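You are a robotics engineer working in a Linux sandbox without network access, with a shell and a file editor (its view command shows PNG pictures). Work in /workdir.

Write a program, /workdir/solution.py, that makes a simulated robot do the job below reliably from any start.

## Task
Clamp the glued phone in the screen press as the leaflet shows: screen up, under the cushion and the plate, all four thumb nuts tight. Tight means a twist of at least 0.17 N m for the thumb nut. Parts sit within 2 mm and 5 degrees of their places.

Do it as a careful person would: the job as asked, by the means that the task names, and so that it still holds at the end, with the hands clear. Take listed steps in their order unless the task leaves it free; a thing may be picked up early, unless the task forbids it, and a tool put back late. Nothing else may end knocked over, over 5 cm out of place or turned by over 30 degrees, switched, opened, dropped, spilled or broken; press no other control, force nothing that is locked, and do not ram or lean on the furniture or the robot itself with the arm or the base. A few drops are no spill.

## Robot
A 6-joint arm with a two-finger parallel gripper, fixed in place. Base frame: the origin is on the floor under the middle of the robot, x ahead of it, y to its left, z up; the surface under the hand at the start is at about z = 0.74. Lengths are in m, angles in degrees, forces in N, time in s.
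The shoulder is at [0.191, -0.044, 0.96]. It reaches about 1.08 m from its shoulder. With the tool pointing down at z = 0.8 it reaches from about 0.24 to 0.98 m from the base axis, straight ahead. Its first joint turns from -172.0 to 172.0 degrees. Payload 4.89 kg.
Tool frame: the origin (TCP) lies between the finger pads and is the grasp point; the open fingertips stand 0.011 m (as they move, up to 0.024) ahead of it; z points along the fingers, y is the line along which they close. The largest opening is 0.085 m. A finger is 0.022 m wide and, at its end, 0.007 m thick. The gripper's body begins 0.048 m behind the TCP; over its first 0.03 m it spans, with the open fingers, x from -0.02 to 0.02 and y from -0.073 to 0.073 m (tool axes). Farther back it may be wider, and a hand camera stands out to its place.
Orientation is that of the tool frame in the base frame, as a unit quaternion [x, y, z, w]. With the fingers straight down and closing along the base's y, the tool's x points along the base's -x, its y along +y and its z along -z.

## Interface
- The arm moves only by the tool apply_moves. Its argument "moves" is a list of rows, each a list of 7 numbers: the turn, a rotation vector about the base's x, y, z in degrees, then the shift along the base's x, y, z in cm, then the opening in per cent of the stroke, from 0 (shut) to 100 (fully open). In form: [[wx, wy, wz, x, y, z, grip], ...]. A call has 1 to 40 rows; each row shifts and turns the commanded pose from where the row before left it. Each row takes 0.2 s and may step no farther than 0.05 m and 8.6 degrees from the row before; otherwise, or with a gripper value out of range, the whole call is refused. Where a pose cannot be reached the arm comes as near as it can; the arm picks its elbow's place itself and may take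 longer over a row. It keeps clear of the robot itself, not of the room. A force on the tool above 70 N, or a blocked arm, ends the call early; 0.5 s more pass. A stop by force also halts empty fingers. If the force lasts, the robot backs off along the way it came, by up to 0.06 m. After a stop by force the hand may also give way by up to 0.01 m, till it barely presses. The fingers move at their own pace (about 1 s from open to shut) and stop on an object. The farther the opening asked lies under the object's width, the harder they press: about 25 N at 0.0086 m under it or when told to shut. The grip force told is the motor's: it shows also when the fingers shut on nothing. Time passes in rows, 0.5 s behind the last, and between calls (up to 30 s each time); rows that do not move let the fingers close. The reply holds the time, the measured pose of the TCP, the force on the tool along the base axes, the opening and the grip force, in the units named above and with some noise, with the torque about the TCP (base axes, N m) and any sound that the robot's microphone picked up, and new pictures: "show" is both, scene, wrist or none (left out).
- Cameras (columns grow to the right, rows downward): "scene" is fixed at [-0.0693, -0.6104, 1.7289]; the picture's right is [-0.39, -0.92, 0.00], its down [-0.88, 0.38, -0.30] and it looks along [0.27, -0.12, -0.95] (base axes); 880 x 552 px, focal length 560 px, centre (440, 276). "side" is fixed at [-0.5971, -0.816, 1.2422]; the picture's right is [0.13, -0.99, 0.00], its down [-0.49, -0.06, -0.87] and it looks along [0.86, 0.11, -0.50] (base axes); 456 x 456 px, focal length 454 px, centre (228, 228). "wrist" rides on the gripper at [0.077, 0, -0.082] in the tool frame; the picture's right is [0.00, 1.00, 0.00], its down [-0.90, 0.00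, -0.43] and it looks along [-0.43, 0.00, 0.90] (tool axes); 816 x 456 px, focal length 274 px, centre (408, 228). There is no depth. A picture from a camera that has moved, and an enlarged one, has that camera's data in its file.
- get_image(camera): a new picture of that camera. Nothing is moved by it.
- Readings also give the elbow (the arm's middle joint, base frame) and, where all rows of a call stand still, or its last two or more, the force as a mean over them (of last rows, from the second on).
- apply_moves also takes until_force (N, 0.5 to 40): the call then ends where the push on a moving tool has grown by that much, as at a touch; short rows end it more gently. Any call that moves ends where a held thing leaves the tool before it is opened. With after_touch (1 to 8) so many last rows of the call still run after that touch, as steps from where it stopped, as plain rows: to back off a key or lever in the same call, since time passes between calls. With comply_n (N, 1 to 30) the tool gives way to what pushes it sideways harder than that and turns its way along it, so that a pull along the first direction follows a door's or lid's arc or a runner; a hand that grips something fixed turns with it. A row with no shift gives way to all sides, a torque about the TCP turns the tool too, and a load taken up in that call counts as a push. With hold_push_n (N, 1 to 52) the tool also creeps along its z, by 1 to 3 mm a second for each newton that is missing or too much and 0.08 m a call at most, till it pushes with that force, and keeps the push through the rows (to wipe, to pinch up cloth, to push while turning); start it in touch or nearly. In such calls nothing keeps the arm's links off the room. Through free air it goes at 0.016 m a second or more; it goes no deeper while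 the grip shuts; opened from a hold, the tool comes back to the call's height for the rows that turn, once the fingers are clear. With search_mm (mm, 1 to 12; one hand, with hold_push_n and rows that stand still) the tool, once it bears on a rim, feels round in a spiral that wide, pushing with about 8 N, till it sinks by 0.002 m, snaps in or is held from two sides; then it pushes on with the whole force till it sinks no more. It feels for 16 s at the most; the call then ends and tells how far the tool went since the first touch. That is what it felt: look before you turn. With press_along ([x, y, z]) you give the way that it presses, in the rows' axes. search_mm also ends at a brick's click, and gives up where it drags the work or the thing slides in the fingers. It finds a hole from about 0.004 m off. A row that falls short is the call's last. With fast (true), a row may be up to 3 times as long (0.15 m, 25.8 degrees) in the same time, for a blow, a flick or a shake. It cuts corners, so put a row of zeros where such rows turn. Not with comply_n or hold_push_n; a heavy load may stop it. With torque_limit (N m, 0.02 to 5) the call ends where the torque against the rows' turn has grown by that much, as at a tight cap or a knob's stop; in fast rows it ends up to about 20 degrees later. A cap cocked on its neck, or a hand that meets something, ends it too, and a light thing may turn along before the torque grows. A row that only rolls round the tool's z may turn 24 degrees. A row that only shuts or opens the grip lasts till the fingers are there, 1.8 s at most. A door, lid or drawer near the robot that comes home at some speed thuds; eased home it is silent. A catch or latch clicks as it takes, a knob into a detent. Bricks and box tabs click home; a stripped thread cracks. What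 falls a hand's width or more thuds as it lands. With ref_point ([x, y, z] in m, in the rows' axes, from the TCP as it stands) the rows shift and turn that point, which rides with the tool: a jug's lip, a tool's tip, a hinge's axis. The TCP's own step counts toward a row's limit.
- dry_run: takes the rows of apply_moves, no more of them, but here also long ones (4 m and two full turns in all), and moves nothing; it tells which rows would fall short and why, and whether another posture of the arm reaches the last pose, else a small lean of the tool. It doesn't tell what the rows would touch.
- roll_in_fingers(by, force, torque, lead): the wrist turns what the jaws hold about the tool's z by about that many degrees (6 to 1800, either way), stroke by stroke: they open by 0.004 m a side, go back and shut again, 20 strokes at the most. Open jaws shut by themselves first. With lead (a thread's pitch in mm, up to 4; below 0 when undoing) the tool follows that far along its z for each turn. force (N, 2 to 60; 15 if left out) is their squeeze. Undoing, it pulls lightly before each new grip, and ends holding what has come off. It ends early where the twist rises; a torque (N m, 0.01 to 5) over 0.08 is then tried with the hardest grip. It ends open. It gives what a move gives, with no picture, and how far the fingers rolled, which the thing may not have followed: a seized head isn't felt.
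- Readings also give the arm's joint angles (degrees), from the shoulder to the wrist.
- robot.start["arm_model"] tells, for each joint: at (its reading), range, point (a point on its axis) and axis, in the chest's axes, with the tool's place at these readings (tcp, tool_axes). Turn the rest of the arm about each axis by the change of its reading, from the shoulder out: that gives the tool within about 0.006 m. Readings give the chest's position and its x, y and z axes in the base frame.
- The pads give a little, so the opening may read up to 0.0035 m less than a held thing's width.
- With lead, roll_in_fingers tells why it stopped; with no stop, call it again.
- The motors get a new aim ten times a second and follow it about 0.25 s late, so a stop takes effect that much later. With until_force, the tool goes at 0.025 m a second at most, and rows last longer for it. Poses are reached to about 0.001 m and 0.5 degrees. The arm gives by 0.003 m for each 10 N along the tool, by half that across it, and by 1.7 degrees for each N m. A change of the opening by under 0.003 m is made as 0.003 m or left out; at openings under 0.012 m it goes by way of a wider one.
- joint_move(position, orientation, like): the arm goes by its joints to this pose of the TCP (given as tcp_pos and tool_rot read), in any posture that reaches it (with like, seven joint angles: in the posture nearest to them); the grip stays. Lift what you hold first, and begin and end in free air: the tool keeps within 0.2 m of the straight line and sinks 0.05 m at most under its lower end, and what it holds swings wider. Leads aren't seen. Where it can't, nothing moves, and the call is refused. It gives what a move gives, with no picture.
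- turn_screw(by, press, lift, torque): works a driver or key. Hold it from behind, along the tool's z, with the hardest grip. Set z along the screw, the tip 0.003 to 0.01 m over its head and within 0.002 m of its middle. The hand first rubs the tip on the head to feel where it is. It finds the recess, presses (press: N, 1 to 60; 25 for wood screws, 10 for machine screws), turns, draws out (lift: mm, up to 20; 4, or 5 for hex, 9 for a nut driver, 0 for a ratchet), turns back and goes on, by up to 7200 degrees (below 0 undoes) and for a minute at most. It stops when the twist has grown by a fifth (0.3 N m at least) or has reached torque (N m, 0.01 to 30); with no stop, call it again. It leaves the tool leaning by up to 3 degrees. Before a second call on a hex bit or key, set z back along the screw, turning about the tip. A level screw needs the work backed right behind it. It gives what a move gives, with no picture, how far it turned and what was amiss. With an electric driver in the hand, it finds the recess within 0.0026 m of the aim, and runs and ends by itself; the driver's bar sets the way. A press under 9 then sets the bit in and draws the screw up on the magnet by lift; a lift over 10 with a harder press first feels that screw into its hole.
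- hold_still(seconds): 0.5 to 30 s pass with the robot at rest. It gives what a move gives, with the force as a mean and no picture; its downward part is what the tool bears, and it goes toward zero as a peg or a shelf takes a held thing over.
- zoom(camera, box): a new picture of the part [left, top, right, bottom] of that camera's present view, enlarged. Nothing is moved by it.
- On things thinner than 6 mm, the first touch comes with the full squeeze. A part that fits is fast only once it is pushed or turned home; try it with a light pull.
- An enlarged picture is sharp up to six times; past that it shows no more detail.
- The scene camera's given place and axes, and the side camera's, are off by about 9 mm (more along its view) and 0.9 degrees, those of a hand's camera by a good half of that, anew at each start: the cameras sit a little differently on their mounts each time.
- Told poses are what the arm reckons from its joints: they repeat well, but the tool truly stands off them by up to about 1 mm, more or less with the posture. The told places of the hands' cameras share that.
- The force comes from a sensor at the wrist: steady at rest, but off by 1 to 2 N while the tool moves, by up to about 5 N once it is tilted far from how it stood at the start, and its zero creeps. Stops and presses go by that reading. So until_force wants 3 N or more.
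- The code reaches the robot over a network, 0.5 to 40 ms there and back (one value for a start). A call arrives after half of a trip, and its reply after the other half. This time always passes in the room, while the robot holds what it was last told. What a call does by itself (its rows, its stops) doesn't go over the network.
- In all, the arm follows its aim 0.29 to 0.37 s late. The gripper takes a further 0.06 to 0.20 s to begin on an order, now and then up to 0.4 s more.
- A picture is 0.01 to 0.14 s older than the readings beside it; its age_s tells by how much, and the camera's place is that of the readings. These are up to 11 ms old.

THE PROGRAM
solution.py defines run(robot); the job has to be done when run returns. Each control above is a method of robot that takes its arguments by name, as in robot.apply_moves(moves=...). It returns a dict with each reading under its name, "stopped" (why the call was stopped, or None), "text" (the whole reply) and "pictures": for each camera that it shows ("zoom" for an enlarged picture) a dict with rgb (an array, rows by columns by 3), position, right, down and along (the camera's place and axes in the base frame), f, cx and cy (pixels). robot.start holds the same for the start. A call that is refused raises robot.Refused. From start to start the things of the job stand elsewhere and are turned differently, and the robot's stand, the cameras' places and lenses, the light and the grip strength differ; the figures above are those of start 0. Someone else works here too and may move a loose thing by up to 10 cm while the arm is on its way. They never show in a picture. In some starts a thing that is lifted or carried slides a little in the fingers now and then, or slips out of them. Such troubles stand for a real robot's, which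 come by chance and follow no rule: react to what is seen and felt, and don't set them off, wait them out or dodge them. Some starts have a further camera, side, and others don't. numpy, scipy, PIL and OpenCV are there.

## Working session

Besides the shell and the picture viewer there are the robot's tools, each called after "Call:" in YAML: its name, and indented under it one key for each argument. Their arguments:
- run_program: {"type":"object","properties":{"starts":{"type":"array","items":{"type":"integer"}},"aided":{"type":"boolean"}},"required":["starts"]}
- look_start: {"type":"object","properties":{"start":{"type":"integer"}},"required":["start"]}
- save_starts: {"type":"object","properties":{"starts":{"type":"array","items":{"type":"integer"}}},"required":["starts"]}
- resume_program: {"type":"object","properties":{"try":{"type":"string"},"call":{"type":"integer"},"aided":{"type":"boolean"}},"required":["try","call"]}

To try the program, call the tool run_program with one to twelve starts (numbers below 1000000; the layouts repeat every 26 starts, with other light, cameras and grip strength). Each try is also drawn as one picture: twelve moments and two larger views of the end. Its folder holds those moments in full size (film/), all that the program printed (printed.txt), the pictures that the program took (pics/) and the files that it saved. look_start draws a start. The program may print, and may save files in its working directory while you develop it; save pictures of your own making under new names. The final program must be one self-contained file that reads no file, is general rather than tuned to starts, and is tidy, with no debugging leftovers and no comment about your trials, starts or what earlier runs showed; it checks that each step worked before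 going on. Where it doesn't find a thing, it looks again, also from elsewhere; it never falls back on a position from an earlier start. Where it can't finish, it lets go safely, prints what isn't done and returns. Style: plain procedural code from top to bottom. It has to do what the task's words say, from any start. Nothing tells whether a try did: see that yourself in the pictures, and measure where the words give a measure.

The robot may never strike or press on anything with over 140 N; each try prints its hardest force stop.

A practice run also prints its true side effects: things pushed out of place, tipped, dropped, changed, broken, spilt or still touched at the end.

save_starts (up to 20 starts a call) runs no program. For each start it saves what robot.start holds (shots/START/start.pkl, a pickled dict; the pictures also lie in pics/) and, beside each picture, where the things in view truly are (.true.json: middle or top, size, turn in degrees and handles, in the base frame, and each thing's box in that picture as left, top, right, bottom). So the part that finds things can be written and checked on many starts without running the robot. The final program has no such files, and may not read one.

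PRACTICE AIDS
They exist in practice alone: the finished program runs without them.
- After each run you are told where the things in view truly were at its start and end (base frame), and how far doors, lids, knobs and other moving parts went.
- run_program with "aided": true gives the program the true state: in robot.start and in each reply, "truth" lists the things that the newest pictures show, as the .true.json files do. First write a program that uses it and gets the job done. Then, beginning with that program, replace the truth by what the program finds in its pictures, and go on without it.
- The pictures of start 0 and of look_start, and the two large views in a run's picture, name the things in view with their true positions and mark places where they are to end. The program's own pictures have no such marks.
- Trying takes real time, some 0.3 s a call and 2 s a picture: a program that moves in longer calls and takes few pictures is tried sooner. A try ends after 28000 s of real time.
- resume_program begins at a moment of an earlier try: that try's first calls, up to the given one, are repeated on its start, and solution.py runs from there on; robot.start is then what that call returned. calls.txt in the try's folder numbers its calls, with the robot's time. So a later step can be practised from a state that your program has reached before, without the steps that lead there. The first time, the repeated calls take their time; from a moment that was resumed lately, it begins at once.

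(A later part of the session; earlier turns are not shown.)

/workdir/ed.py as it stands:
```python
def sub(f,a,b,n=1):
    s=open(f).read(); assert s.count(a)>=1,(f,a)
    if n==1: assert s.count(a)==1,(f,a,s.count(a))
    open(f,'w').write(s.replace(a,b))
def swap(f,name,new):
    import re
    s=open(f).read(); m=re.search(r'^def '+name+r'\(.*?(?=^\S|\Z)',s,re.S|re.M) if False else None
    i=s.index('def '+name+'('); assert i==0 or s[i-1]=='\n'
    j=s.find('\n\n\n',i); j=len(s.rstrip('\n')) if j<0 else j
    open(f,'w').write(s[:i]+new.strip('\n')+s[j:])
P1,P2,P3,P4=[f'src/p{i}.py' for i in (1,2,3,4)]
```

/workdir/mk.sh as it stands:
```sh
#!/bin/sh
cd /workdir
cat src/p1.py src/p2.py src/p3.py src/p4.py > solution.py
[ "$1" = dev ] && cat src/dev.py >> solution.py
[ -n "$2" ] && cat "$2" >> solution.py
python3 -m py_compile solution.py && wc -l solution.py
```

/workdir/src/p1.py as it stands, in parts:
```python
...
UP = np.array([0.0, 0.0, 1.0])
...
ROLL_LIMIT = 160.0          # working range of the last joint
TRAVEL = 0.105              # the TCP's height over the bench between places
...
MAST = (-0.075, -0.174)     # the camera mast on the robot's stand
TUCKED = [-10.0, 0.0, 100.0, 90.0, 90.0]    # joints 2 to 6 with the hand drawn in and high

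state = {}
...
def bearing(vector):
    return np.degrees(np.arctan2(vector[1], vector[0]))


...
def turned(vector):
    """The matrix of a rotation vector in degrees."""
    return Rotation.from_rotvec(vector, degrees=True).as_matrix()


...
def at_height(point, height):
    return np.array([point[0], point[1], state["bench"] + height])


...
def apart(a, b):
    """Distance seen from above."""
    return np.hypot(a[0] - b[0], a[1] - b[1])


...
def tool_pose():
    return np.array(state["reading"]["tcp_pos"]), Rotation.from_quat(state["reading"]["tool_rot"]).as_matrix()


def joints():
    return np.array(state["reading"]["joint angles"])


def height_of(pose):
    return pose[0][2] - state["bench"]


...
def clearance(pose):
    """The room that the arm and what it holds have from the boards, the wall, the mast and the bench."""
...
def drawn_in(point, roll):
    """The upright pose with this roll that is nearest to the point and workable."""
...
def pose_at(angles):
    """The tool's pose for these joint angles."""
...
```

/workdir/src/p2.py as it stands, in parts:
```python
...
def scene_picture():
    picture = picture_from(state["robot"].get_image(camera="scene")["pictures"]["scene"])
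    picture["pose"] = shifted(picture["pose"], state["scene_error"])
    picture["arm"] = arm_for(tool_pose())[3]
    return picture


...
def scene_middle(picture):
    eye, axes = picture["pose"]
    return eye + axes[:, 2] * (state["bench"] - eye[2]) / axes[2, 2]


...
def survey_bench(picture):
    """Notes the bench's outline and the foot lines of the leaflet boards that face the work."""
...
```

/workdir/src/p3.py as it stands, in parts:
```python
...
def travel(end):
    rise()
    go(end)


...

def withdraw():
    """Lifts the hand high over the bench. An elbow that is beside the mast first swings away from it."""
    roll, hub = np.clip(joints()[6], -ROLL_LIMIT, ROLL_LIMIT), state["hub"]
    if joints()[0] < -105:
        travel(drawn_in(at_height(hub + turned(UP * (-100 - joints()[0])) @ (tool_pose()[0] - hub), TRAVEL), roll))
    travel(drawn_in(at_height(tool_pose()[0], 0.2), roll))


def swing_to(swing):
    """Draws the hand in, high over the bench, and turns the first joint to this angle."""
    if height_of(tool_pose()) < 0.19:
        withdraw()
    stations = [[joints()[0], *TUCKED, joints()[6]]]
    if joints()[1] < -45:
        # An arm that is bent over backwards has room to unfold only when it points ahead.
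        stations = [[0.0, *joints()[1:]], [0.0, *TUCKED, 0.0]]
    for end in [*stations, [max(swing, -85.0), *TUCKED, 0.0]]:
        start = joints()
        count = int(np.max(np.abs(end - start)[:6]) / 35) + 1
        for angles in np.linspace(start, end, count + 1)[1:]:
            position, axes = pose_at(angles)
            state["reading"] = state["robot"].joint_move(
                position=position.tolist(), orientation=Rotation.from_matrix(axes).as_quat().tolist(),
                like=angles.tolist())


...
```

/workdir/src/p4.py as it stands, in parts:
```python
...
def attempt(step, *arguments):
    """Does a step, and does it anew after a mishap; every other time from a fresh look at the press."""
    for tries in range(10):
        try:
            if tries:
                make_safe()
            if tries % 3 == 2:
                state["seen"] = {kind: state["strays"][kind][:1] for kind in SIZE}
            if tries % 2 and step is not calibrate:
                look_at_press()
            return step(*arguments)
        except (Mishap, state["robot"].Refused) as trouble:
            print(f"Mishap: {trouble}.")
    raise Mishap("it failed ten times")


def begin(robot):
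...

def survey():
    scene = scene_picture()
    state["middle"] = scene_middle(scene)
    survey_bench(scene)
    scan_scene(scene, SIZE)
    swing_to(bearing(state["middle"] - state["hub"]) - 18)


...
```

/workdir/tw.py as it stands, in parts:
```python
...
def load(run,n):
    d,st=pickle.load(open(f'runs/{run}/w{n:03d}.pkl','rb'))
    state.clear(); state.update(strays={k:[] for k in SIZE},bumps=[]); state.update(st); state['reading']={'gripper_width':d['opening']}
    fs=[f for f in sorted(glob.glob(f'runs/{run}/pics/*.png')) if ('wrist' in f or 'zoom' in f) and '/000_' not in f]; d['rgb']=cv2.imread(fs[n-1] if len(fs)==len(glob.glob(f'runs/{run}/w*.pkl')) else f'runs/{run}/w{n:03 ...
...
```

```bash
cd /workdir && tail -30 runs/028_start62/calls.txt | cut -c1-300; wc -l runs/028_start62/calls.txt; ls runs/028* -d; ls runs | tail -30
```

```text
731 1410.5 s apply_moves
732 1413.0 s apply_moves
733 1414.5 s apply_moves
734 1415.6 s apply_moves
735 1417.5 s apply_moves
736 1417.5 s zoom
737 1418.9 s apply_moves
738 1421.0 s apply_moves
739 1422.5 s apply_moves
740 1432.1 s apply_moves
741 1433.4 s apply_moves
742 1434.5 s apply_moves
743 1437.8 s apply_moves
744 1437.8 s zoom
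745 1439.2 s apply_moves
746 1441.3 s apply_moves
747 1442.6 s apply_moves
748 1448.0 s apply_moves
749 1449.1 s apply_moves
750 1450.2 s apply_moves
751 1452.3 s apply_moves
752 1452.4 s zoom
753 1453.7 s apply_moves
754 1455.8 s apply_moves
755 1457.3 s apply_moves
756 1461.8 s apply_moves
757 1462.9 s apply_moves
758 1464.0 s apply_moves
759 1465.1 s apply_moves
760 1466.8 s apply_moves
760 runs/028_start62/calls.txt
runs/028_start52
runs/028_start53
runs/028_start56
runs/028_start57
runs/028_start59
runs/028_start62
runs/028_start63
runs/028_start66
runs/028_start68
runs/028_start72
runs/028_start73
runs/028_start77
025_start4
025_start7
025_start8
026_start0
026_start1
026_start50
027_start0
027_start1
027_start21
027_start24
027_start30
027_start34
027_start36
027_start41
027_start44
027_start48
027_start49
027_start7
028_start52
028_start53
028_start56
028_start57
028_start59
028_start62
028_start63
028_start66
028_start68
028_start72
028_start73
028_start77
```

```bash
cd /workdir && python3 - <<'P'
import pickle,glob,numpy as np
for f in sorted(glob.glob('shots/*/start.pkl'),key=lambda s:(int(s.split('/')[1])%26,int(s.split('/')[1]))):
    s=pickle.load(open(f,'rb')); n=int(f.split('/')[1])
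    print(n%26,n,s['joint angles'],s['tcp_pos'],s['elbow'])
P
cat runs/028_start52/printed.txt; head -30 runs/028_start52/log.txt | cut -c1-400; cat runs/028_start52/calls.txt
```

```text
0 0 [-108.7, -7.0, 0.0, 117.8, 110.8, 90.1, -108.7] [0.0533, -0.4357, 1.0005] [0.0832, 0.047, 1.3821]
0 26 [-85.9, -2.7, 0.0, 105.9, 103.2, 90.0, -86.0] [0.2266, -0.4507, 1.0523] [0.0661, 0.02, 1.3849]
0 52 [-111.0, 8.6, 0.0, 96.4, 105.0, 89.9, -111.0] [-0.0091, -0.5546, 1.0361] [0.044, -0.062, 1.3799]
0 78 [-103.9, -4.7, 0.0, 107.6, 103.0, 90.0, -103.8] [0.0833, -0.4667, 1.0536] [0.0749, 0.0319, 1.3841]
0 104 [-113.2, 8.9, 0.0, 92.1, 100.9, 90.0, -113.2] [-0.0336, -0.5587, 1.0638] [0.041, -0.063, 1.38]
0 130 [-66.2, 6.2, 0.0, 103.9, 110.0, 90.0, -66.3] [0.3901, -0.416, 1.0062] [0.085, -0.039, 1.3829]
0 156 [-116.8, 42.7, 0.0, 49.8, 92.5, 90.1, -116.8] [-0.1715, -0.7566, 1.0137] [-0.0631, -0.26, 1.272]
0 182 [82.1, -91.9, 0.0, 82.5, -9.4, 90.0, 82.1] [-0.1263, -0.3668, 1.0905] [-0.005, -0.42, 0.946]
0 208 [-113.5, 42.5, 0.0, 54.2, 96.7, 90.0, -113.5] [-0.1262, -0.766, 0.9858] [-0.048, -0.2659, 1.273]
0 234 [-117.2, 42.7, 0.0, 48.4, 91.1, 90.0, -117.2] [-0.1775, -0.7553, 1.0228] [-0.066, -0.26, 1.272]
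0 260 [-70.3, 4.8, 0.0, 104.1, 108.8, 89.9, -70.4] [0.3573, -0.4314, 1.0144] [0.079, -0.0309, 1.3841]
0 286 [-42.8, 13.6, 0.0, 98.7, 112.3, 90.0, -42.8] [0.5637, -0.284, 0.982] [0.138, -0.0631, 1.373]
1 1 [74.2, -91.8, 0.0, 81.0, -10.5, 90.3, 74.2] [-0.1752, -0.3459, 1.0908] [-0.062, -0.407, 0.9471]
1 27 [79.7, -91.8, 0.0, 81.9, -9.7, 90.0, 79.8] [-0.1416, -0.3613, 1.091] [-0.0231, -0.4173, 0.9469]
2 2 [-53.1, -1.0, 0.0, 107.1, 106.0, 90.0, -52.9] [0.449, -0.2943, 1.0343] [0.0608, 0.01, 1.3851]
2 28 [-27.1, 6.7, 0.0, 93.5, 100.2, 90.0, -27.1] [0.5974, -0.1249, 1.0703] [0.1069, -0.016, 1.382]
3 3 [-106.4, -7.5, 0.0, 110.8, 103.4, 89.9, -106.4] [0.0683, -0.4472, 1.0497] [0.0819, 0.0511, 1.3812]
3 29 [-21.8, -5.1, 0.0, 114.1, 109.1, 90.0, -21.8] [0.5121, -0.0367, 1.0141] [0.028, 0.02, 1.3831]
4 4 [-34.8, -10.2, 0.0, 112.2, 102.0, 90.0, -34.7] [0.4719, -0.1227, 1.0549] [0.0021, 0.049, 1.3779]
4 30 [-35.9, -14.5, 0.0, 121.7, 107.1, 90.0, -35.9] [0.4361, -0.1073, 1.0135] [-0.0221, 0.0682, 1.371]
5 5 [-54.7, 12.7, 0.0, 92.1, 104.7, 90.0, -54.6] [0.4997, -0.3897, 1.032] [0.1201, -0.072, 1.3751]
5 31 [-19.4, 5.6, 0.0, 96.2, 101.8, 90.0, -19.4] [0.5998, -0.0481, 1.0603] [0.102, -0.007, 1.3831]
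6 6 [-88.3, -9.1, 0.0, 120.7, 111.5, 89.8, -88.2] [0.2063, -0.3932, 0.9939] [0.065, 0.0679, 1.38]
6 32 [-58.3, 13.0, 0.0, 92.0, 105.0, 90.1, -58.4] [0.4755, -0.4187, 1.0313] [0.1161, -0.077, 1.3739]
7 7 [2.1, 8.6, 0.0, 101.7, 110.2, 90.1, 2.1] [0.5853, 0.153, 1.0021] [0.1229, 0.0091, 1.3801]
7 33 [-41.9, -12.4, 0.0, 115.5, 103.1, 90.0, -41.9] [0.4403, -0.1609, 1.0444] [-0.0031, 0.0662, 1.3751]
8 8 [75.6, -91.8, 0.0, 81.3, -10.4, 90.0, 75.6] [-0.1686, -0.3497, 1.0906] [-0.053, -0.41, 0.9468]
8 34 [78.6, -91.7, 0.0, 81.8, -9.8, 90.0, 78.6] [-0.1482, -0.358, 1.0916] [-0.0299, -0.415, 0.9471]
9 9 [-39.4, -1.0, 0.0, 102.9, 101.9, 90.0, -39.3] [0.5126, -0.1984, 1.0622] [0.059, 0.0099, 1.385]
9 35 [8.6, 0.5, 0.0, 101.6, 102.1, 90.0, 8.6] [0.5215, 0.205, 1.0613] [0.0622, 0.0073, 1.385]
10 10 [-56.9, -0.7, 0.0, 104.0, 103.3, 90.1, -56.9] [0.4318, -0.3259, 1.0523] [0.063, 0.008, 1.3851]
10 36 [22.2, -2.9, 0.0, 107.1, 104.2, 90.0, 22.3] [0.4337, 0.2976, 1.0458] [0.0378, -0.0019, 1.3842]
11 11 [5.1, 9.0, 0.0, 89.1, 98.2, 90.0, 5.0] [0.601, 0.1823, 1.082] [0.1259, 0.0132, 1.3799]
11 37 [35.9, 6.3, 0.0, 96.3, 102.7, 90.0, 35.9] [0.4103, 0.4191, 1.0548] [0.0939, 0.033, 1.3821]
12 12 [-63.6, -2.2, 0.0, 113.3, 111.2, 90.0, -63.7] [0.3797, -0.3433, 1.0014] [0.059, 0.0179, 1.385]
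12 38 [6.8, 4.3, 0.0, 108.4, 112.8, 89.9, 6.9] [0.5344, 0.1917, 0.9903] [0.091, 0.011, 1.3839]
13 13 [-77.0, 17.3, 0.0, 91.9, 109.2, 90.1, -77.0] [0.3248, -0.551, 0.9946] [0.095, -0.122, 1.366]
13 39 [-82.9, -4.7, 0.0, 103.1, 98.4, 90.0, -82.9] [0.2493, -0.4329, 1.0846] [0.063, 0.036, 1.3839]
14 14 [52.7, 17.4, 0.0, 93.6, 111.0, 90.0, 52.7] [0.3127, 0.5529, 0.9832] [0.1312, 0.105, 1.3659]
15 15 [53.0, 2.2, 0.0, 96.1, 98.3, 90.0, 53.0] [0.2566, 0.4835, 1.0862] [0.064, 0.017, 1.3849]
16 16 [-36.6, 12.8, 0.0, 93.8, 106.6, 90.0, -36.6] [0.5975, -0.2319, 1.0207] [0.14, -0.0501, 1.374]
17 17 [-91.6, -1.0, 0.0, 106.0, 105.0, 90.0, -91.6] [0.1809, -0.4747, 1.0416] [0.067, 0.0071, 1.385]
18 18 [62.7, 5.7, 0.0, 105.8, 111.5, 90.0, 62.7] [0.1736, 0.5118, 0.9974] [0.0729, 0.0408, 1.383]
19 19 [-30.6, -11.6, 0.0, 111.0, 99.5, 90.0, -30.6] [0.4741, -0.0892, 1.0699] [-0.01, 0.0489, 1.3758]
20 20 [-91.6, -8.2, 0.0, 116.7, 108.5, 90.0, -91.5] [0.1829, -0.4144, 1.0143] [0.069, 0.061, 1.3809]
21 21 [-28.5, 3.4, 0.0, 100.3, 103.7, 90.0, -28.5] [0.5688, -0.1234, 1.0495] [0.0861, -0.006, 1.384]
22 22 [-94.4, 7.8, 0.0, 96.6, 104.3, 90.0, -94.3] [0.1524, -0.5458, 1.0419] [0.0631, -0.0581, 1.381]
23 23 [-67.0, 4.9, 0.0, 108.4, 113.4, 90.0, -67.1] [0.3768, -0.4047, 0.9863] [0.0809, -0.0312, 1.3831]
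24 24 [-83.0, -12.7, 0.0, 114.2, 101.5, 90.0, -82.9] [0.2406, -0.3712, 1.0542] [0.0559, 0.093, 1.375]
25 25 [-18.0, 0.4, 0.0, 99.3, 99.6, 89.9, -18.0] [0.5668, -0.0236, 1.077] [0.0651, 0.006, 1.3851]
Giving up: it found no way there; nothing moved.
Not done: phone, cushion, plate, nuts put on, nuts tightened.
sim 17s real 41s pics 0
    0.0  survey
    0.0    sightings pic base [0.312, -0.8077, 0.74] 0.5 -> [[0.9946 (0.2620,-0.7557,0.7400 y130.0 t0.0)]]
    0.0    sightings pic phone [0.312, -0.8077, 0.74] 0.5 -> []
    0.0    sightings pic cushion [0.312, -0.8077, 0.74] 0.5 -> [[0.9313 (0.0890,-0.8417,0.7400 y15.0 t0.0)]]
    0.0    sightings pic plate [0.312, -0.8077, 0.74] 0.5 -> [[0.9948 (0.3680,-0.6377,0.7400 y150.0 t0.0)] [0.5312 (0.3260,-0.7637,0.7400 y130.0 t0.0)] [0.509 (0.5270,-0.4847,0.7400 y0.0 t0.0)] [0.4971 (0.2300,-0.6767,0.7400 y35.0 t0.0)] [0.4919 (0.6260,-0.3977,0.7400 y150.0 t0.0)]]
    0.0    sightings pic nut [0.312, -0.8077, 0.74] 0.5 -> [[0.9658 (0.5375,-0.6302,0.7400 y0.0 t0.0)] [0.9616 (0.3965,-0.5102,0.7400 y0.0 t0.0)] [0.961 (0.2225,-0.8672,0.7400 y0.0 t0.0)] [0.9565 (0.0965,-0.6392,0.7400 y0.0 t0.0)] [0.503 (0.1715,-1.2512,0.7400 y0.0 t0.0)] [0.4754 (0.2165,-1.3052,0.7400 y0.0 t0.0)]]
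    0.0    swing_to -90.68
    0.0      !! swing_to Refused('it found no way there; nothing moved')
    0.0    !! survey Refused('it found no way there; nothing moved')
    0.0  make_safe
   13.2  withdraw
   15.3    go (0.0978,-0.5576,0.8450 y-168.9 t0.0) miss [ 0.1  0.5 -0.2] 0.18 2.1s j7 -111 cl 0.033
   17.1    go (0.0979,-0.5571,0.9400 y-168.9 t0.0) miss [-0.2  0.1  0.6] 0.18 1.8s j7 -111 cl 0.049
1 0.1 s get_image
2 13.2 s apply_moves
3 15.3 s apply_moves
4 17.1 s apply_moves
```

View /workdir/runs/028_start62/film.png

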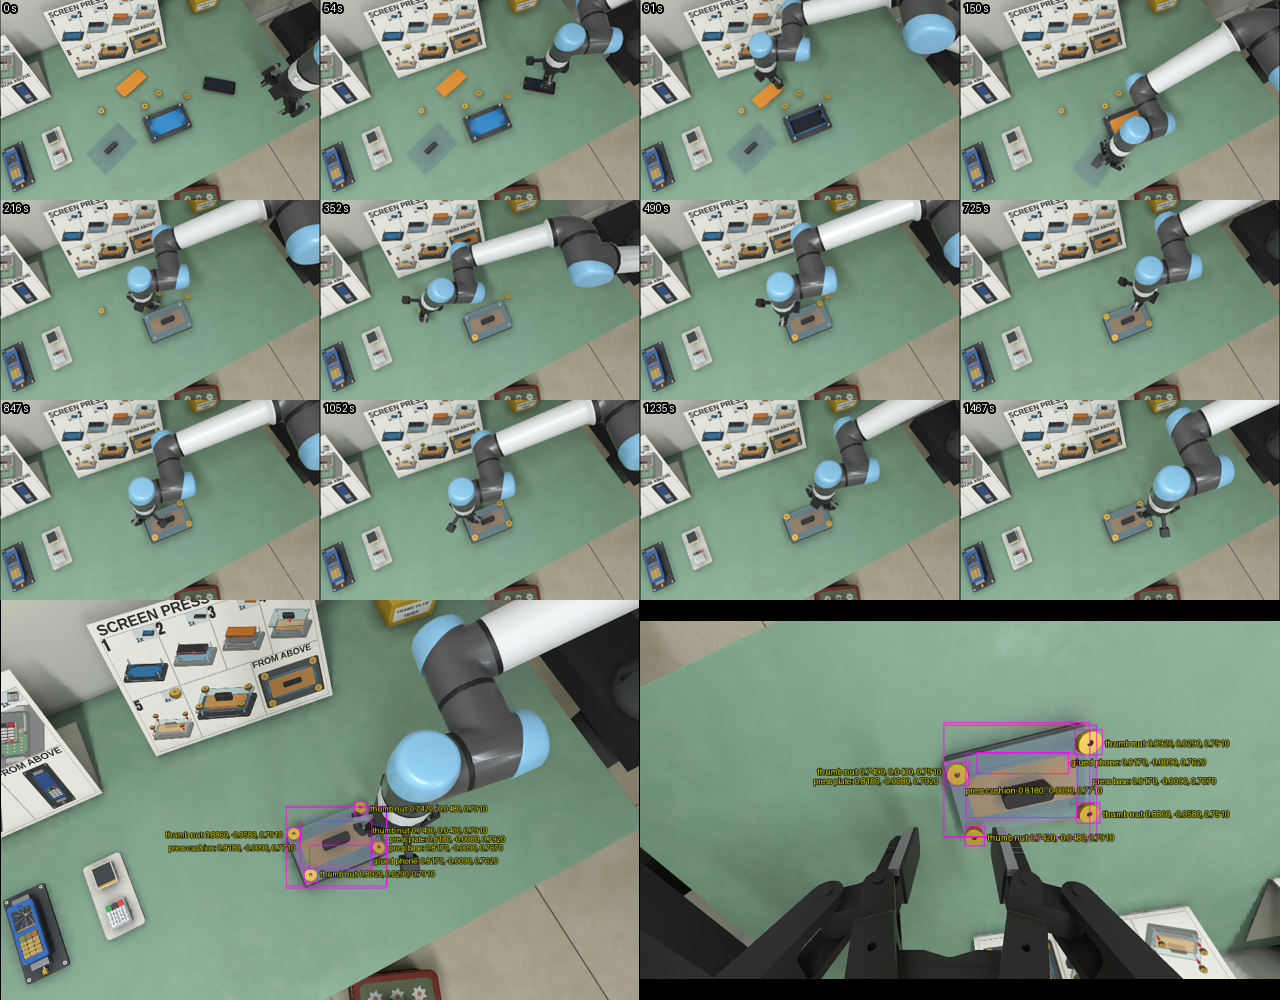

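```bash
cd /workdir && cat tw.py; cat > t40.py <<'P'
import pickle,glob,numpy as np,sys
exec(open('src/p1.py').read()+open('src/p2.py').read()+open('src/p3.py').read()+open('src/p4.py').read())
class R:
    def __init__(s,st): s.start=st
    def get_image(s,camera): return s.start
def setup(n):
    s=pickle.load(open(f'shots/{n}/start.pkl','rb')); begin(R(s))
    sc=scene_picture(); state['middle']=scene_middle(sc); survey_bench(sc); return s
if __name__=='__main__':
  for n in range(26):
    s=setup(n)
    print(n, 'bearing %.0f dist %.2f'%(bearing(state['middle']-state['hub']),apart(state['middle'],state['hub'])), s['joint angles'][:2], [(np.round(b[0][:2],2).tolist(),round(bearing(b[3])),round(b[2],2)) for b in state['boards']])
P
python3 t40.py
```

```text
import pickle,json,sys,time,glob
exec(''.join(open(f'src/p{i}.py').read() for i in (1,2,3,4)))
def load(run,n):
    d,st=pickle.load(open(f'runs/{run}/w{n:03d}.pkl','rb'))
    state.clear(); state.update(strays={k:[] for k in SIZE},bumps=[]); state.update(st); state['reading']={'gripper_width':d['opening']}
    fs=[f for f in sorted(glob.glob(f'runs/{run}/pics/*.png')) if ('wrist' in f or 'zoom' in f) and '/000_' not in f]; d['rgb']=cv2.imread(fs[n-1] if len(fs)==len(glob.glob(f'runs/{run}/w*.pkl')) else f'runs/{run}/w{n:03d}.jpg')[...,::-1].astype(np.float32); d.pop('layers',None); return d
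def overlay(pic,edges,pose,reach=.001,im=None):
    if im is None: im=pic['rgb'][...,::-1].astype(np.uint8).copy()
    sm,px,ac,fo,_=mark_edges(pic,edges,pose,reach)
    ex=project(pic,pose[0]+sm@pose[1].T)[0]
    for e,p,f in zip(ex,px,fo):
        cv2.circle(im,tuple(((e-.5)*16).astype(int)),20,(0,255,0) if f else (0,0,255),-1,cv2.LINE_AA,4)
    return im
def show(L,cols=2,sc=1,name='v/a.jpg'):
    L=[cv2.resize(x,(816,456)) for x in L]
    while len(L)%cols: L.append(L[0]*0)
    im=np.vstack([np.hstack(L[i:i+cols]) for i in range(0,len(L),cols)])
    cv2.imwrite(name,cv2.resize(im,None,fx=sc,fy=sc,interpolation=cv2.INTER_AREA))
def raw(p): return p['rgb'][...,::-1].astype(np.uint8).copy()
0 bearing -78 dist 0.75 [-108.7, -7.0] [([0.62, -0.66], 135, np.float64(0.45)), ([0.14, -1.09], 135, np.float64(0.45)), ([0.17, -1.09], 134, np.float64(0.22)), ([0.68, -0.93], 132, np.float64(0.14)), ([0.06, -1.54], 127, np.float64(0.09))]
1 bearing -79 dist 0.79 [74.2, -91.8] [([0.63, -0.66], 134, np.float64(0.45)), ([0.16, -1.11], 130, np.float64(0.44)), ([0.19, -1.11], 129, np.float64(0.21))]
2 bearing -41 dist 0.75 [-53.1, -1.0] [([0.84, -0.11], -179, np.float64(0.44)), ([0.83, -0.83], -179, np.float64(0.45)), ([1.08, -0.33], 178, np.float64(0.22)), ([0.84, -0.84], 180, np.float64(0.18))]
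3 bearing -43 dist 0.72 [-106.4, -7.5] [([0.83, -0.71], 176, np.float64(0.44)), ([0.84, -0.1], -179, np.float64(0.28)), ([1.07, -0.27], 176, np.float64(0.16))]
4 bearing 16 dist 0.80 [-34.8, -10.2] [([1.15, 0.14], -133, np.float64(0.44)), ([0.67, 0.59], -135, np.float64(0.41)), ([1.14, 0.16], -133, np.float64(0.22)), ([0.96, 0.62], -137, np.float64(0.17)), ([1.55, 0.04], -141, np.float64(0.1))]
5 bearing -37 dist 0.72 [-54.7, 12.7] [([0.86, -0.85], -176, np.float64(0.45)), ([0.84, -0.11], 180, np.float64(0.45)), ([1.07, -0.42], 179, np.float64(0.3)), ([0.87, -0.86], -174, np.float64(0.15)), ([0.94, -1.01], 179, np.float64(0.15))]
6 bearing -43 dist 0.65 [-88.3, -9.1] [([0.83, -0.65], 177, np.float64(0.45)), ([0.85, -0.04], 179, np.float64(0.41)), ([1.08, -0.19], 175, np.float64(0.13))]
7 bearing -37 dist 0.76 [2.1, 8.6] [([0.83, -0.72], -174, np.float64(0.45)), ([1.06, -0.33], 178, np.float64(0.22)), ([0.82, -0.09], 175, np.float64(0.13)), ([0.84, -0.72], -174, np.float64(0.15))]
8 bearing -78 dist 0.81 [75.6, -91.8] [([0.15, -1.12], 133, np.float64(0.44)), ([0.59, -0.68], 134, np.float64(0.39)), ([0.63, -0.96], 131, np.float64(0.15)), ([0.17, -1.12], 130, np.float64(0.14)), ([0.03, -1.56], 132, np.float64(0.09))]
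9 bearing 10 dist 0.66 [-39.4, -1.0] [([1.09, 0.1], -138, np.float64(0.44)), ([0.65, 0.54], -135, np.float64(0.42)), ([1.09, 0.12], -138, np.float64(0.23)), ([0.95, 0.58], -136, np.float64(0.17)), ([1.34, -0.01], -141, np.float64(0.11))]
10 bearing -16 dist 0.73 [-56.9, -0.7] [([1.07, -0.35], 84, np.float64(0.43)), ([1.19, -0.32], 90, np.float64(0.39)), ([0.53, -0.55], 82, np.float64(0.1)), ([1.17, -0.55], 82, np.float64(0.1))]
11 bearing 7 dist 0.72 [5.1, 9.0] [([0.52, -0.13], 90, np.float64(0.44)), ([1.19, -0.12], 90, np.float64(0.28)), ([0.97, -0.35], 90, np.float64(0.21))]
12 bearing -17 dist 0.68 [-63.6, -2.2] [([0.77, -0.54], 134, np.float64(0.45)), ([1.19, -0.09], 134, np.float64(0.3)), ([0.79, -0.54], 134, np.float64(0.23)), ([1.26, -0.36], 129, np.float64(0.13))]
13 bearing -41 dist 0.79 [-77.0, 17.3] [([0.92, -0.7], -179, np.float64(0.44)), ([1.15, -0.3], 176, np.float64(0.1))]
14 bearing 39 dist 0.69 [52.7, 17.4] [([0.78, 0.15], 168, np.float64(0.44)), ([0.85, 0.81], 178, np.float64(0.34)), ([1.07, 0.54], 177, np.float64(0.25))]
15 bearing 30 dist 0.75 [53.0, 2.2] [([0.85, 0.12], -176, np.float64(0.44)), ([1.07, 0.54], 178, np.float64(0.27)), ([0.84, 0.82], 179, np.float64(0.15))]
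16 bearing -53 dist 0.72 [-36.6, 12.8] [([0.84, -0.71], 180, np.float64(0.44)), ([1.07, -0.22], 177, np.float64(0.11))]
17 bearing -39 dist 0.69 [-91.6, -1.0] [([0.89, -0.7], -175, np.float64(0.45)), ([0.88, -0.05], -179, np.float64(0.43)), ([1.11, -1.09], 175, np.float64(0.12))]
18 bearing 59 dist 0.77 [62.7, 5.7] [([0.21, 0.84], -87, np.float64(0.44)), ([0.12, 0.85], -91, np.float64(0.22)), ([0.73, 1.1], -89, np.float64(0.18)), ([1.15, 1.09], -97, np.float64(0.15))]
19 bearing 28 dist 0.62 [-30.6, -11.6] [([0.84, 0.35], -174, np.float64(0.44)), ([0.83, 0.89], 180, np.float64(0.21)), ([1.08, 0.1], 180, np.float64(0.18)), ([1.08, -0.13], 175, np.float64(0.14))]
20 bearing -42 dist 0.73 [-91.6, -8.2] [([0.79, -0.59], 180, np.float64(0.44)), ([0.82, -0.03], 180, np.float64(0.26)), ([1.05, -0.83], 180, np.float64(0.15)), ([1.05, -0.15], 174, np.float64(0.1))]
21 bearing -41 dist 0.82 [-28.5, 3.4] [([0.91, -0.74], 177, np.float64(0.44)), ([1.17, -0.31], 177, np.float64(0.21))]
22 bearing -36 dist 0.73 [-94.4, 7.8] [([0.85, -0.71], -177, np.float64(0.44)), ([0.82, -0.05], -179, np.float64(0.32)), ([1.07, -1.07], 177, np.float64(0.13))]
23 bearing -39 dist 0.70 [-67.0, 4.9] [([0.84, -0.63], -174, np.float64(0.44)), ([0.84, -0.04], 178, np.float64(0.29)), ([1.07, -1.05], 175, np.float64(0.1))]
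24 bearing -84 dist 0.83 [-83.0, -12.7] [([0.16, -1.13], 145, np.float64(0.44)), ([0.59, -0.66], 136, np.float64(0.24)), ([0.18, -1.13], 145, np.float64(0.23)), ([0.63, -0.94], 132, np.float64(0.15)), ([0.05, -1.35], 130, np.float64(0.11))]
25 bearing 42 dist 0.66 [-18.0, 0.4] [([0.84, 0.11], -176, np.float64(0.44)), ([0.82, 0.8], 177, np.float64(0.16))]
```

Call:
save_starts:
  starts: [50,76,102,128,154,180,206,79,105,131,157,183,60,86,112,138,164,42,94,120]

```text
shots/50: start.pkl, pics/000_scene.true.json, pics/000_wrist.true.json, pics/000_side.true.json
shots/76: start.pkl, pics/000_scene.true.json, pics/000_wrist.true.json, pics/000_side.true.json
shots/102: start.pkl, pics/000_scene.true.json, pics/000_wrist.true.json, pics/000_side.true.json
shots/128: start.pkl, pics/000_scene.true.json, pics/000_wrist.true.json, pics/000_side.true.json
shots/154: start.pkl, pics/000_scene.true.json, pics/000_wrist.true.json, pics/000_side.true.json
shots/180: start.pkl, pics/000_scene.true.json, pics/000_wrist.true.json, pics/000_side.true.json
shots/206: start.pkl, pics/000_scene.true.json, pics/000_wrist.true.json, pics/000_side.true.json
shots/79: start.pkl, pics/000_scene.true.json, pics/000_wrist.true.json, pics/000_side.true.json
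shots/105: start.pkl, pics/000_scene.true.json, pics/000_wrist.true.json, pics/000_side.true.json
shots/131: start.pkl, pics/000_scene.true.json, pics/000_wrist.true.json, pics/000_side.true.json
shots/157: start.pkl, pics/000_scene.true.json, pics/000_wrist.true.json, pics/000_side.true.json
shots/183: start.pkl, pics/000_scene.true.json, pics/000_wrist.true.json, pics/000_side.true.json
shots/60: start.pkl, pics/000_scene.true.json, pics/000_wrist.true.json, pics/000_side.true.json
shots/86: start.pkl, pics/000_scene.true.json, pics/000_wrist.true.json, pics/000_side.true.json
shots/112: start.pkl, pics/000_scene.true.json, pics/000_wrist.true.json, pics/000_side.true.json
shots/138: start.pkl, pics/000_scene.true.json, pics/000_wrist.true.json, pics/000_side.true.json
shots/164: start.pkl, pics/000_scene.true.json, pics/000_wrist.true.json, pics/000_side.true.json
shots/42: start.pkl, pics/000_scene.true.json, pics/000_wrist.true.json, pics/000_side.true.json
shots/94: start.pkl, pics/000_scene.true.json, pics/000_wrist.true.json, pics/000_side.true.json
shots/120: start.pkl, pics/000_scene.true.json, pics/000_wrist.true.json, pics/000_side.true.json
```

```bash
cd /workdir && cat > t41.py <<'P'
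exec(open('t40.py').read().split("if __name__")[0])
for n in sorted(map(int,[f.split('/')[1] for f in glob.glob('shots/*/start.pkl')]),key=lambda n:(n%26,n)):
    s=pickle.load(open(f'shots/{n}/start.pkl','rb'))
    j=np.array(s['joint angles'])
    if n%26 not in (0,1,8,24,16) : continue
    setup(n)
    out=''
    if j[1]>-45:
        goal=np.array([max(bearing(state['middle']-state['hub'])-18,-85),*TUCKED,0])
        def worst(st):
            a=j; w=1
            for e in st:
                for q in np.linspace(a,e,12): w=min(w,clearance(pose_at(q)))
                a=np.array(e)
            return w
        out='here %.3f old %.3f direct %.3f turnfirst %.3f'%(clearance(pose_at(j)),worst([[j[0],*TUCKED,j[6]],goal]),worst([[max(j[0],-85),*TUCKED,j[6]],goal]),worst([[max(j[0],-100),*j[1:]],[max(j[0],-85),*TUCKED,j[6]],goal]))
    print(n%26,n,j.tolist(),s['tcp_pos'],out)
P
python3 t41.py
```

```text
0 0 [-108.7, -7.0, 0.0, 117.8, 110.8, 90.1, -108.7] [0.0533, -0.4357, 1.0005] here 0.015 old 0.015 direct 0.015 turnfirst 0.015
0 26 [-85.9, -2.7, 0.0, 105.9, 103.2, 90.0, -86.0] [0.2266, -0.4507, 1.0523] here 0.092 old 0.090 direct 0.092 turnfirst 0.092
0 52 [-111.0, 8.6, 0.0, 96.4, 105.0, 89.9, -111.0] [-0.0091, -0.5546, 1.0361] here 0.007 old 0.007 direct 0.007 turnfirst 0.007
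0 78 [-103.9, -4.7, 0.0, 107.6, 103.0, 90.0, -103.8] [0.0833, -0.4667, 1.0536] here 0.036 old 0.032 direct 0.036 turnfirst 0.036
0 104 [-113.2, 8.9, 0.0, 92.1, 100.9, 90.0, -113.2] [-0.0336, -0.5587, 1.0638] here -0.001 old -0.001 direct -0.001 turnfirst -0.001
0 130 [-66.2, 6.2, 0.0, 103.9, 110.0, 90.0, -66.3] [0.3901, -0.416, 1.0062] here 0.126 old 0.094 direct 0.094 turnfirst 0.094
0 156 [-116.8, 42.7, 0.0, 49.8, 92.5, 90.1, -116.8] [-0.1715, -0.7566, 1.0137] here 0.006 old -0.032 direct -0.010 turnfirst 0.006
0 182 [82.1, -91.9, 0.0, 82.5, -9.4, 90.0, 82.1] [-0.1263, -0.3668, 1.0905] 
0 208 [-113.5, 42.5, 0.0, 54.2, 96.7, 90.0, -113.5] [-0.1262, -0.766, 0.9858] here 0.015 old -0.021 direct 0.000 turnfirst 0.015
0 234 [-117.2, 42.7, 0.0, 48.4, 91.1, 90.0, -117.2] [-0.1775, -0.7553, 1.0228] here 0.006 old -0.034 direct -0.011 turnfirst 0.006
0 260 [-70.3, 4.8, 0.0, 104.1, 108.8, 89.9, -70.4] [0.3573, -0.4314, 1.0144] here 0.126 old 0.094 direct 0.094 turnfirst 0.094
0 286 [-42.8, 13.6, 0.0, 98.7, 112.3, 90.0, -42.8] [0.5637, -0.284, 0.982] here 0.157 old 0.094 direct 0.094 turnfirst 0.094
1 1 [74.2, -91.8, 0.0, 81.0, -10.5, 90.3, 74.2] [-0.1752, -0.3459, 1.0908] 
1 27 [79.7, -91.8, 0.0, 81.9, -9.7, 90.0, 79.8] [-0.1416, -0.3613, 1.091] 
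1 79 [-113.8, 42.3, 0.0, 52.6, 94.9, 90.0, -113.8] [-0.13, -0.7652, 0.9986] here 0.013 old -0.022 direct -0.001 turnfirst 0.013
1 105 [-68.9, -9.4, 0.0, 116.4, 106.9, 90.1, -69.0] [0.3307, -0.3302, 1.0229] here 0.133 old 0.094 direct 0.094 turnfirst 0.094
1 131 [-112.6, 12.1, 0.0, 100.7, 112.9, 90.0, -112.6] [-0.0273, -0.5598, 0.9813] here 0.005 old 0.001 direct 0.005 turnfirst 0.005
1 157 [-120.0, 44.4, 0.0, 35.5, 79.9, 90.0, -120.0] [-0.215, -0.7454, 1.0906] here 0.008 old -0.046 direct -0.017 turnfirst 0.008
1 183 [-109.6, 41.2, 0.0, 49.7, 91.0, 90.0, -109.7] [-0.0729, -0.7723, 1.0312] here 0.022 old -0.006 direct 0.011 turnfirst 0.022
8 8 [75.6, -91.8, 0.0, 81.3, -10.4, 90.0, 75.6] [-0.1686, -0.3497, 1.0906] 
8 34 [78.6, -91.7, 0.0, 81.8, -9.8, 90.0, 78.6] [-0.1482, -0.358, 1.0916] 
8 60 [79.1, -91.8, 0.0, 81.9, -9.8, 89.9, 79.1] [-0.1459, -0.3594, 1.0908] 
8 86 [-51.0, -11.6, 0.0, 108.2, 96.7, 90.0, -51.1] [0.419, -0.2302, 1.0895] here 0.159 old 0.094 direct 0.094 turnfirst 0.094
8 112 [-92.8, 1.7, 0.0, 108.5, 110.2, 90.0, -92.8] [0.1701, -0.4862, 1.0075] here 0.071 old 0.069 direct 0.071 turnfirst 0.071
8 138 [-113.8, 12.3, 0.0, 89.5, 101.9, 90.0, -113.8] [-0.0487, -0.5794, 1.0528] here 0.004 old -0.003 direct 0.004 turnfirst 0.004
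8 164 [-112.9, 41.9, 0.0, 49.1, 91.0, 90.0, -112.9] [-0.1185, -0.7667, 1.0272] here 0.014 old -0.018 direct 0.001 turnfirst 0.014
16 16 [-36.6, 12.8, 0.0, 93.8, 106.6, 90.0, -36.6] [0.5975, -0.2319, 1.0207] here 0.164 old 0.128 direct 0.128 turnfirst 0.128
16 42 [-77.5, 10.9, 0.0, 88.3, 99.1, 90.1, -77.6] [0.3132, -0.5246, 1.0728] here 0.103 old 0.103 direct 0.103 turnfirst 0.103
16 94 [-98.6, -1.3, 0.0, 106.7, 105.5, 89.9, -98.4] [0.1229, -0.4833, 1.0384] here 0.051 old 0.051 direct 0.051 turnfirst 0.051
16 120 [-76.7, 8.1, 0.0, 94.5, 102.7, 90.0, -76.7] [0.3155, -0.497, 1.0532] here 0.112 old 0.112 direct 0.112 turnfirst 0.112
24 24 [-83.0, -12.7, 0.0, 114.2, 101.5, 90.0, -82.9] [0.2406, -0.3712, 1.0542] here 0.099 old 0.094 direct 0.094 turnfirst 0.094
24 50 [76.2, -91.9, 0.0, 81.5, -10.3, 90.0, 76.1] [-0.1645, -0.3517, 1.0897] 
24 76 [-69.5, -6.1, 0.0, 111.1, 105.0, 90.0, -69.5] [0.3373, -0.3594, 1.0392] here 0.131 old 0.094 direct 0.094 turnfirst 0.094
24 102 [-119.3, 44.1, 0.0, 55.3, 99.5, 90.0, -119.3] [-0.2061, -0.7483, 0.9601] here 0.007 old -0.043 direct -0.015 turnfirst 0.007
24 128 [-73.0, -13.8, 0.0, 120.9, 107.1, 90.0, -73.1] [0.297, -0.3181, 1.0155] here 0.124 old 0.094 direct 0.094 turnfirst 0.094
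24 154 [-60.0, -9.2, 0.0, 115.6, 106.5, 90.0, -60.1] [0.38, -0.2865, 1.0263] here 0.147 old 0.094 direct 0.094 turnfirst 0.094
24 180 [-98.2, -0.9, 0.0, 102.6, 101.6, 90.0, -98.2] [0.1247, -0.4914, 1.0641] here 0.053 old 0.052 direct 0.053 turnfirst 0.053
24 206 [75.6, -91.9, 0.0, 81.5, -10.4, 90.0, 75.5] [-0.1684, -0.3496, 1.0895] 
```

```bash
cd /workdir && cp -r src src_bak_0010 && python3 - <<'P'
exec(open('ed.py').read())
swap(P3,'withdraw','''
def withdraw():
    """Lifts the hand high over the bench. An elbow that is beside the mast first swings away from it."""
    roll, hub, height = np.clip(joints()[6], -ROLL_LIMIT, ROLL_LIMIT), state["hub"], height_of(tool_pose())
    if joints()[0] < BESIDE_MAST:
        away = hub + turned(UP * (BESIDE_MAST + 5 - joints()[0])) @ (tool_pose()[0] - hub)
        travel(drawn_in(at_height(away, max(height, TRAVEL)), roll))
    travel(drawn_in(at_height(tool_pose()[0], max(height, 0.2)), roll))
''')
sub(P3,"if height_of(tool_pose()) < 0.19:","if height_of(tool_pose()) < 0.19 or joints()[0] < BESIDE_MAST:")
sub(P1,"TUCKED = [","BESIDE_MAST = -103.0        # below this angle of the first joint the elbow is beside it\nTUCKED = [")
sub(P4,"step is not calibrate:","step not in (survey, calibrate):")
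sub(P4,"        survey()\n","        attempt(survey)\n")
P
cat > e51.py <<'P'

def run(robot):
    begin(robot); j=joints(); attempt(survey); print(j, '->', joints(), state['reading']['time_s'])
P
./mk.sh dev e51.py
```

```text
1672 solution.py
```

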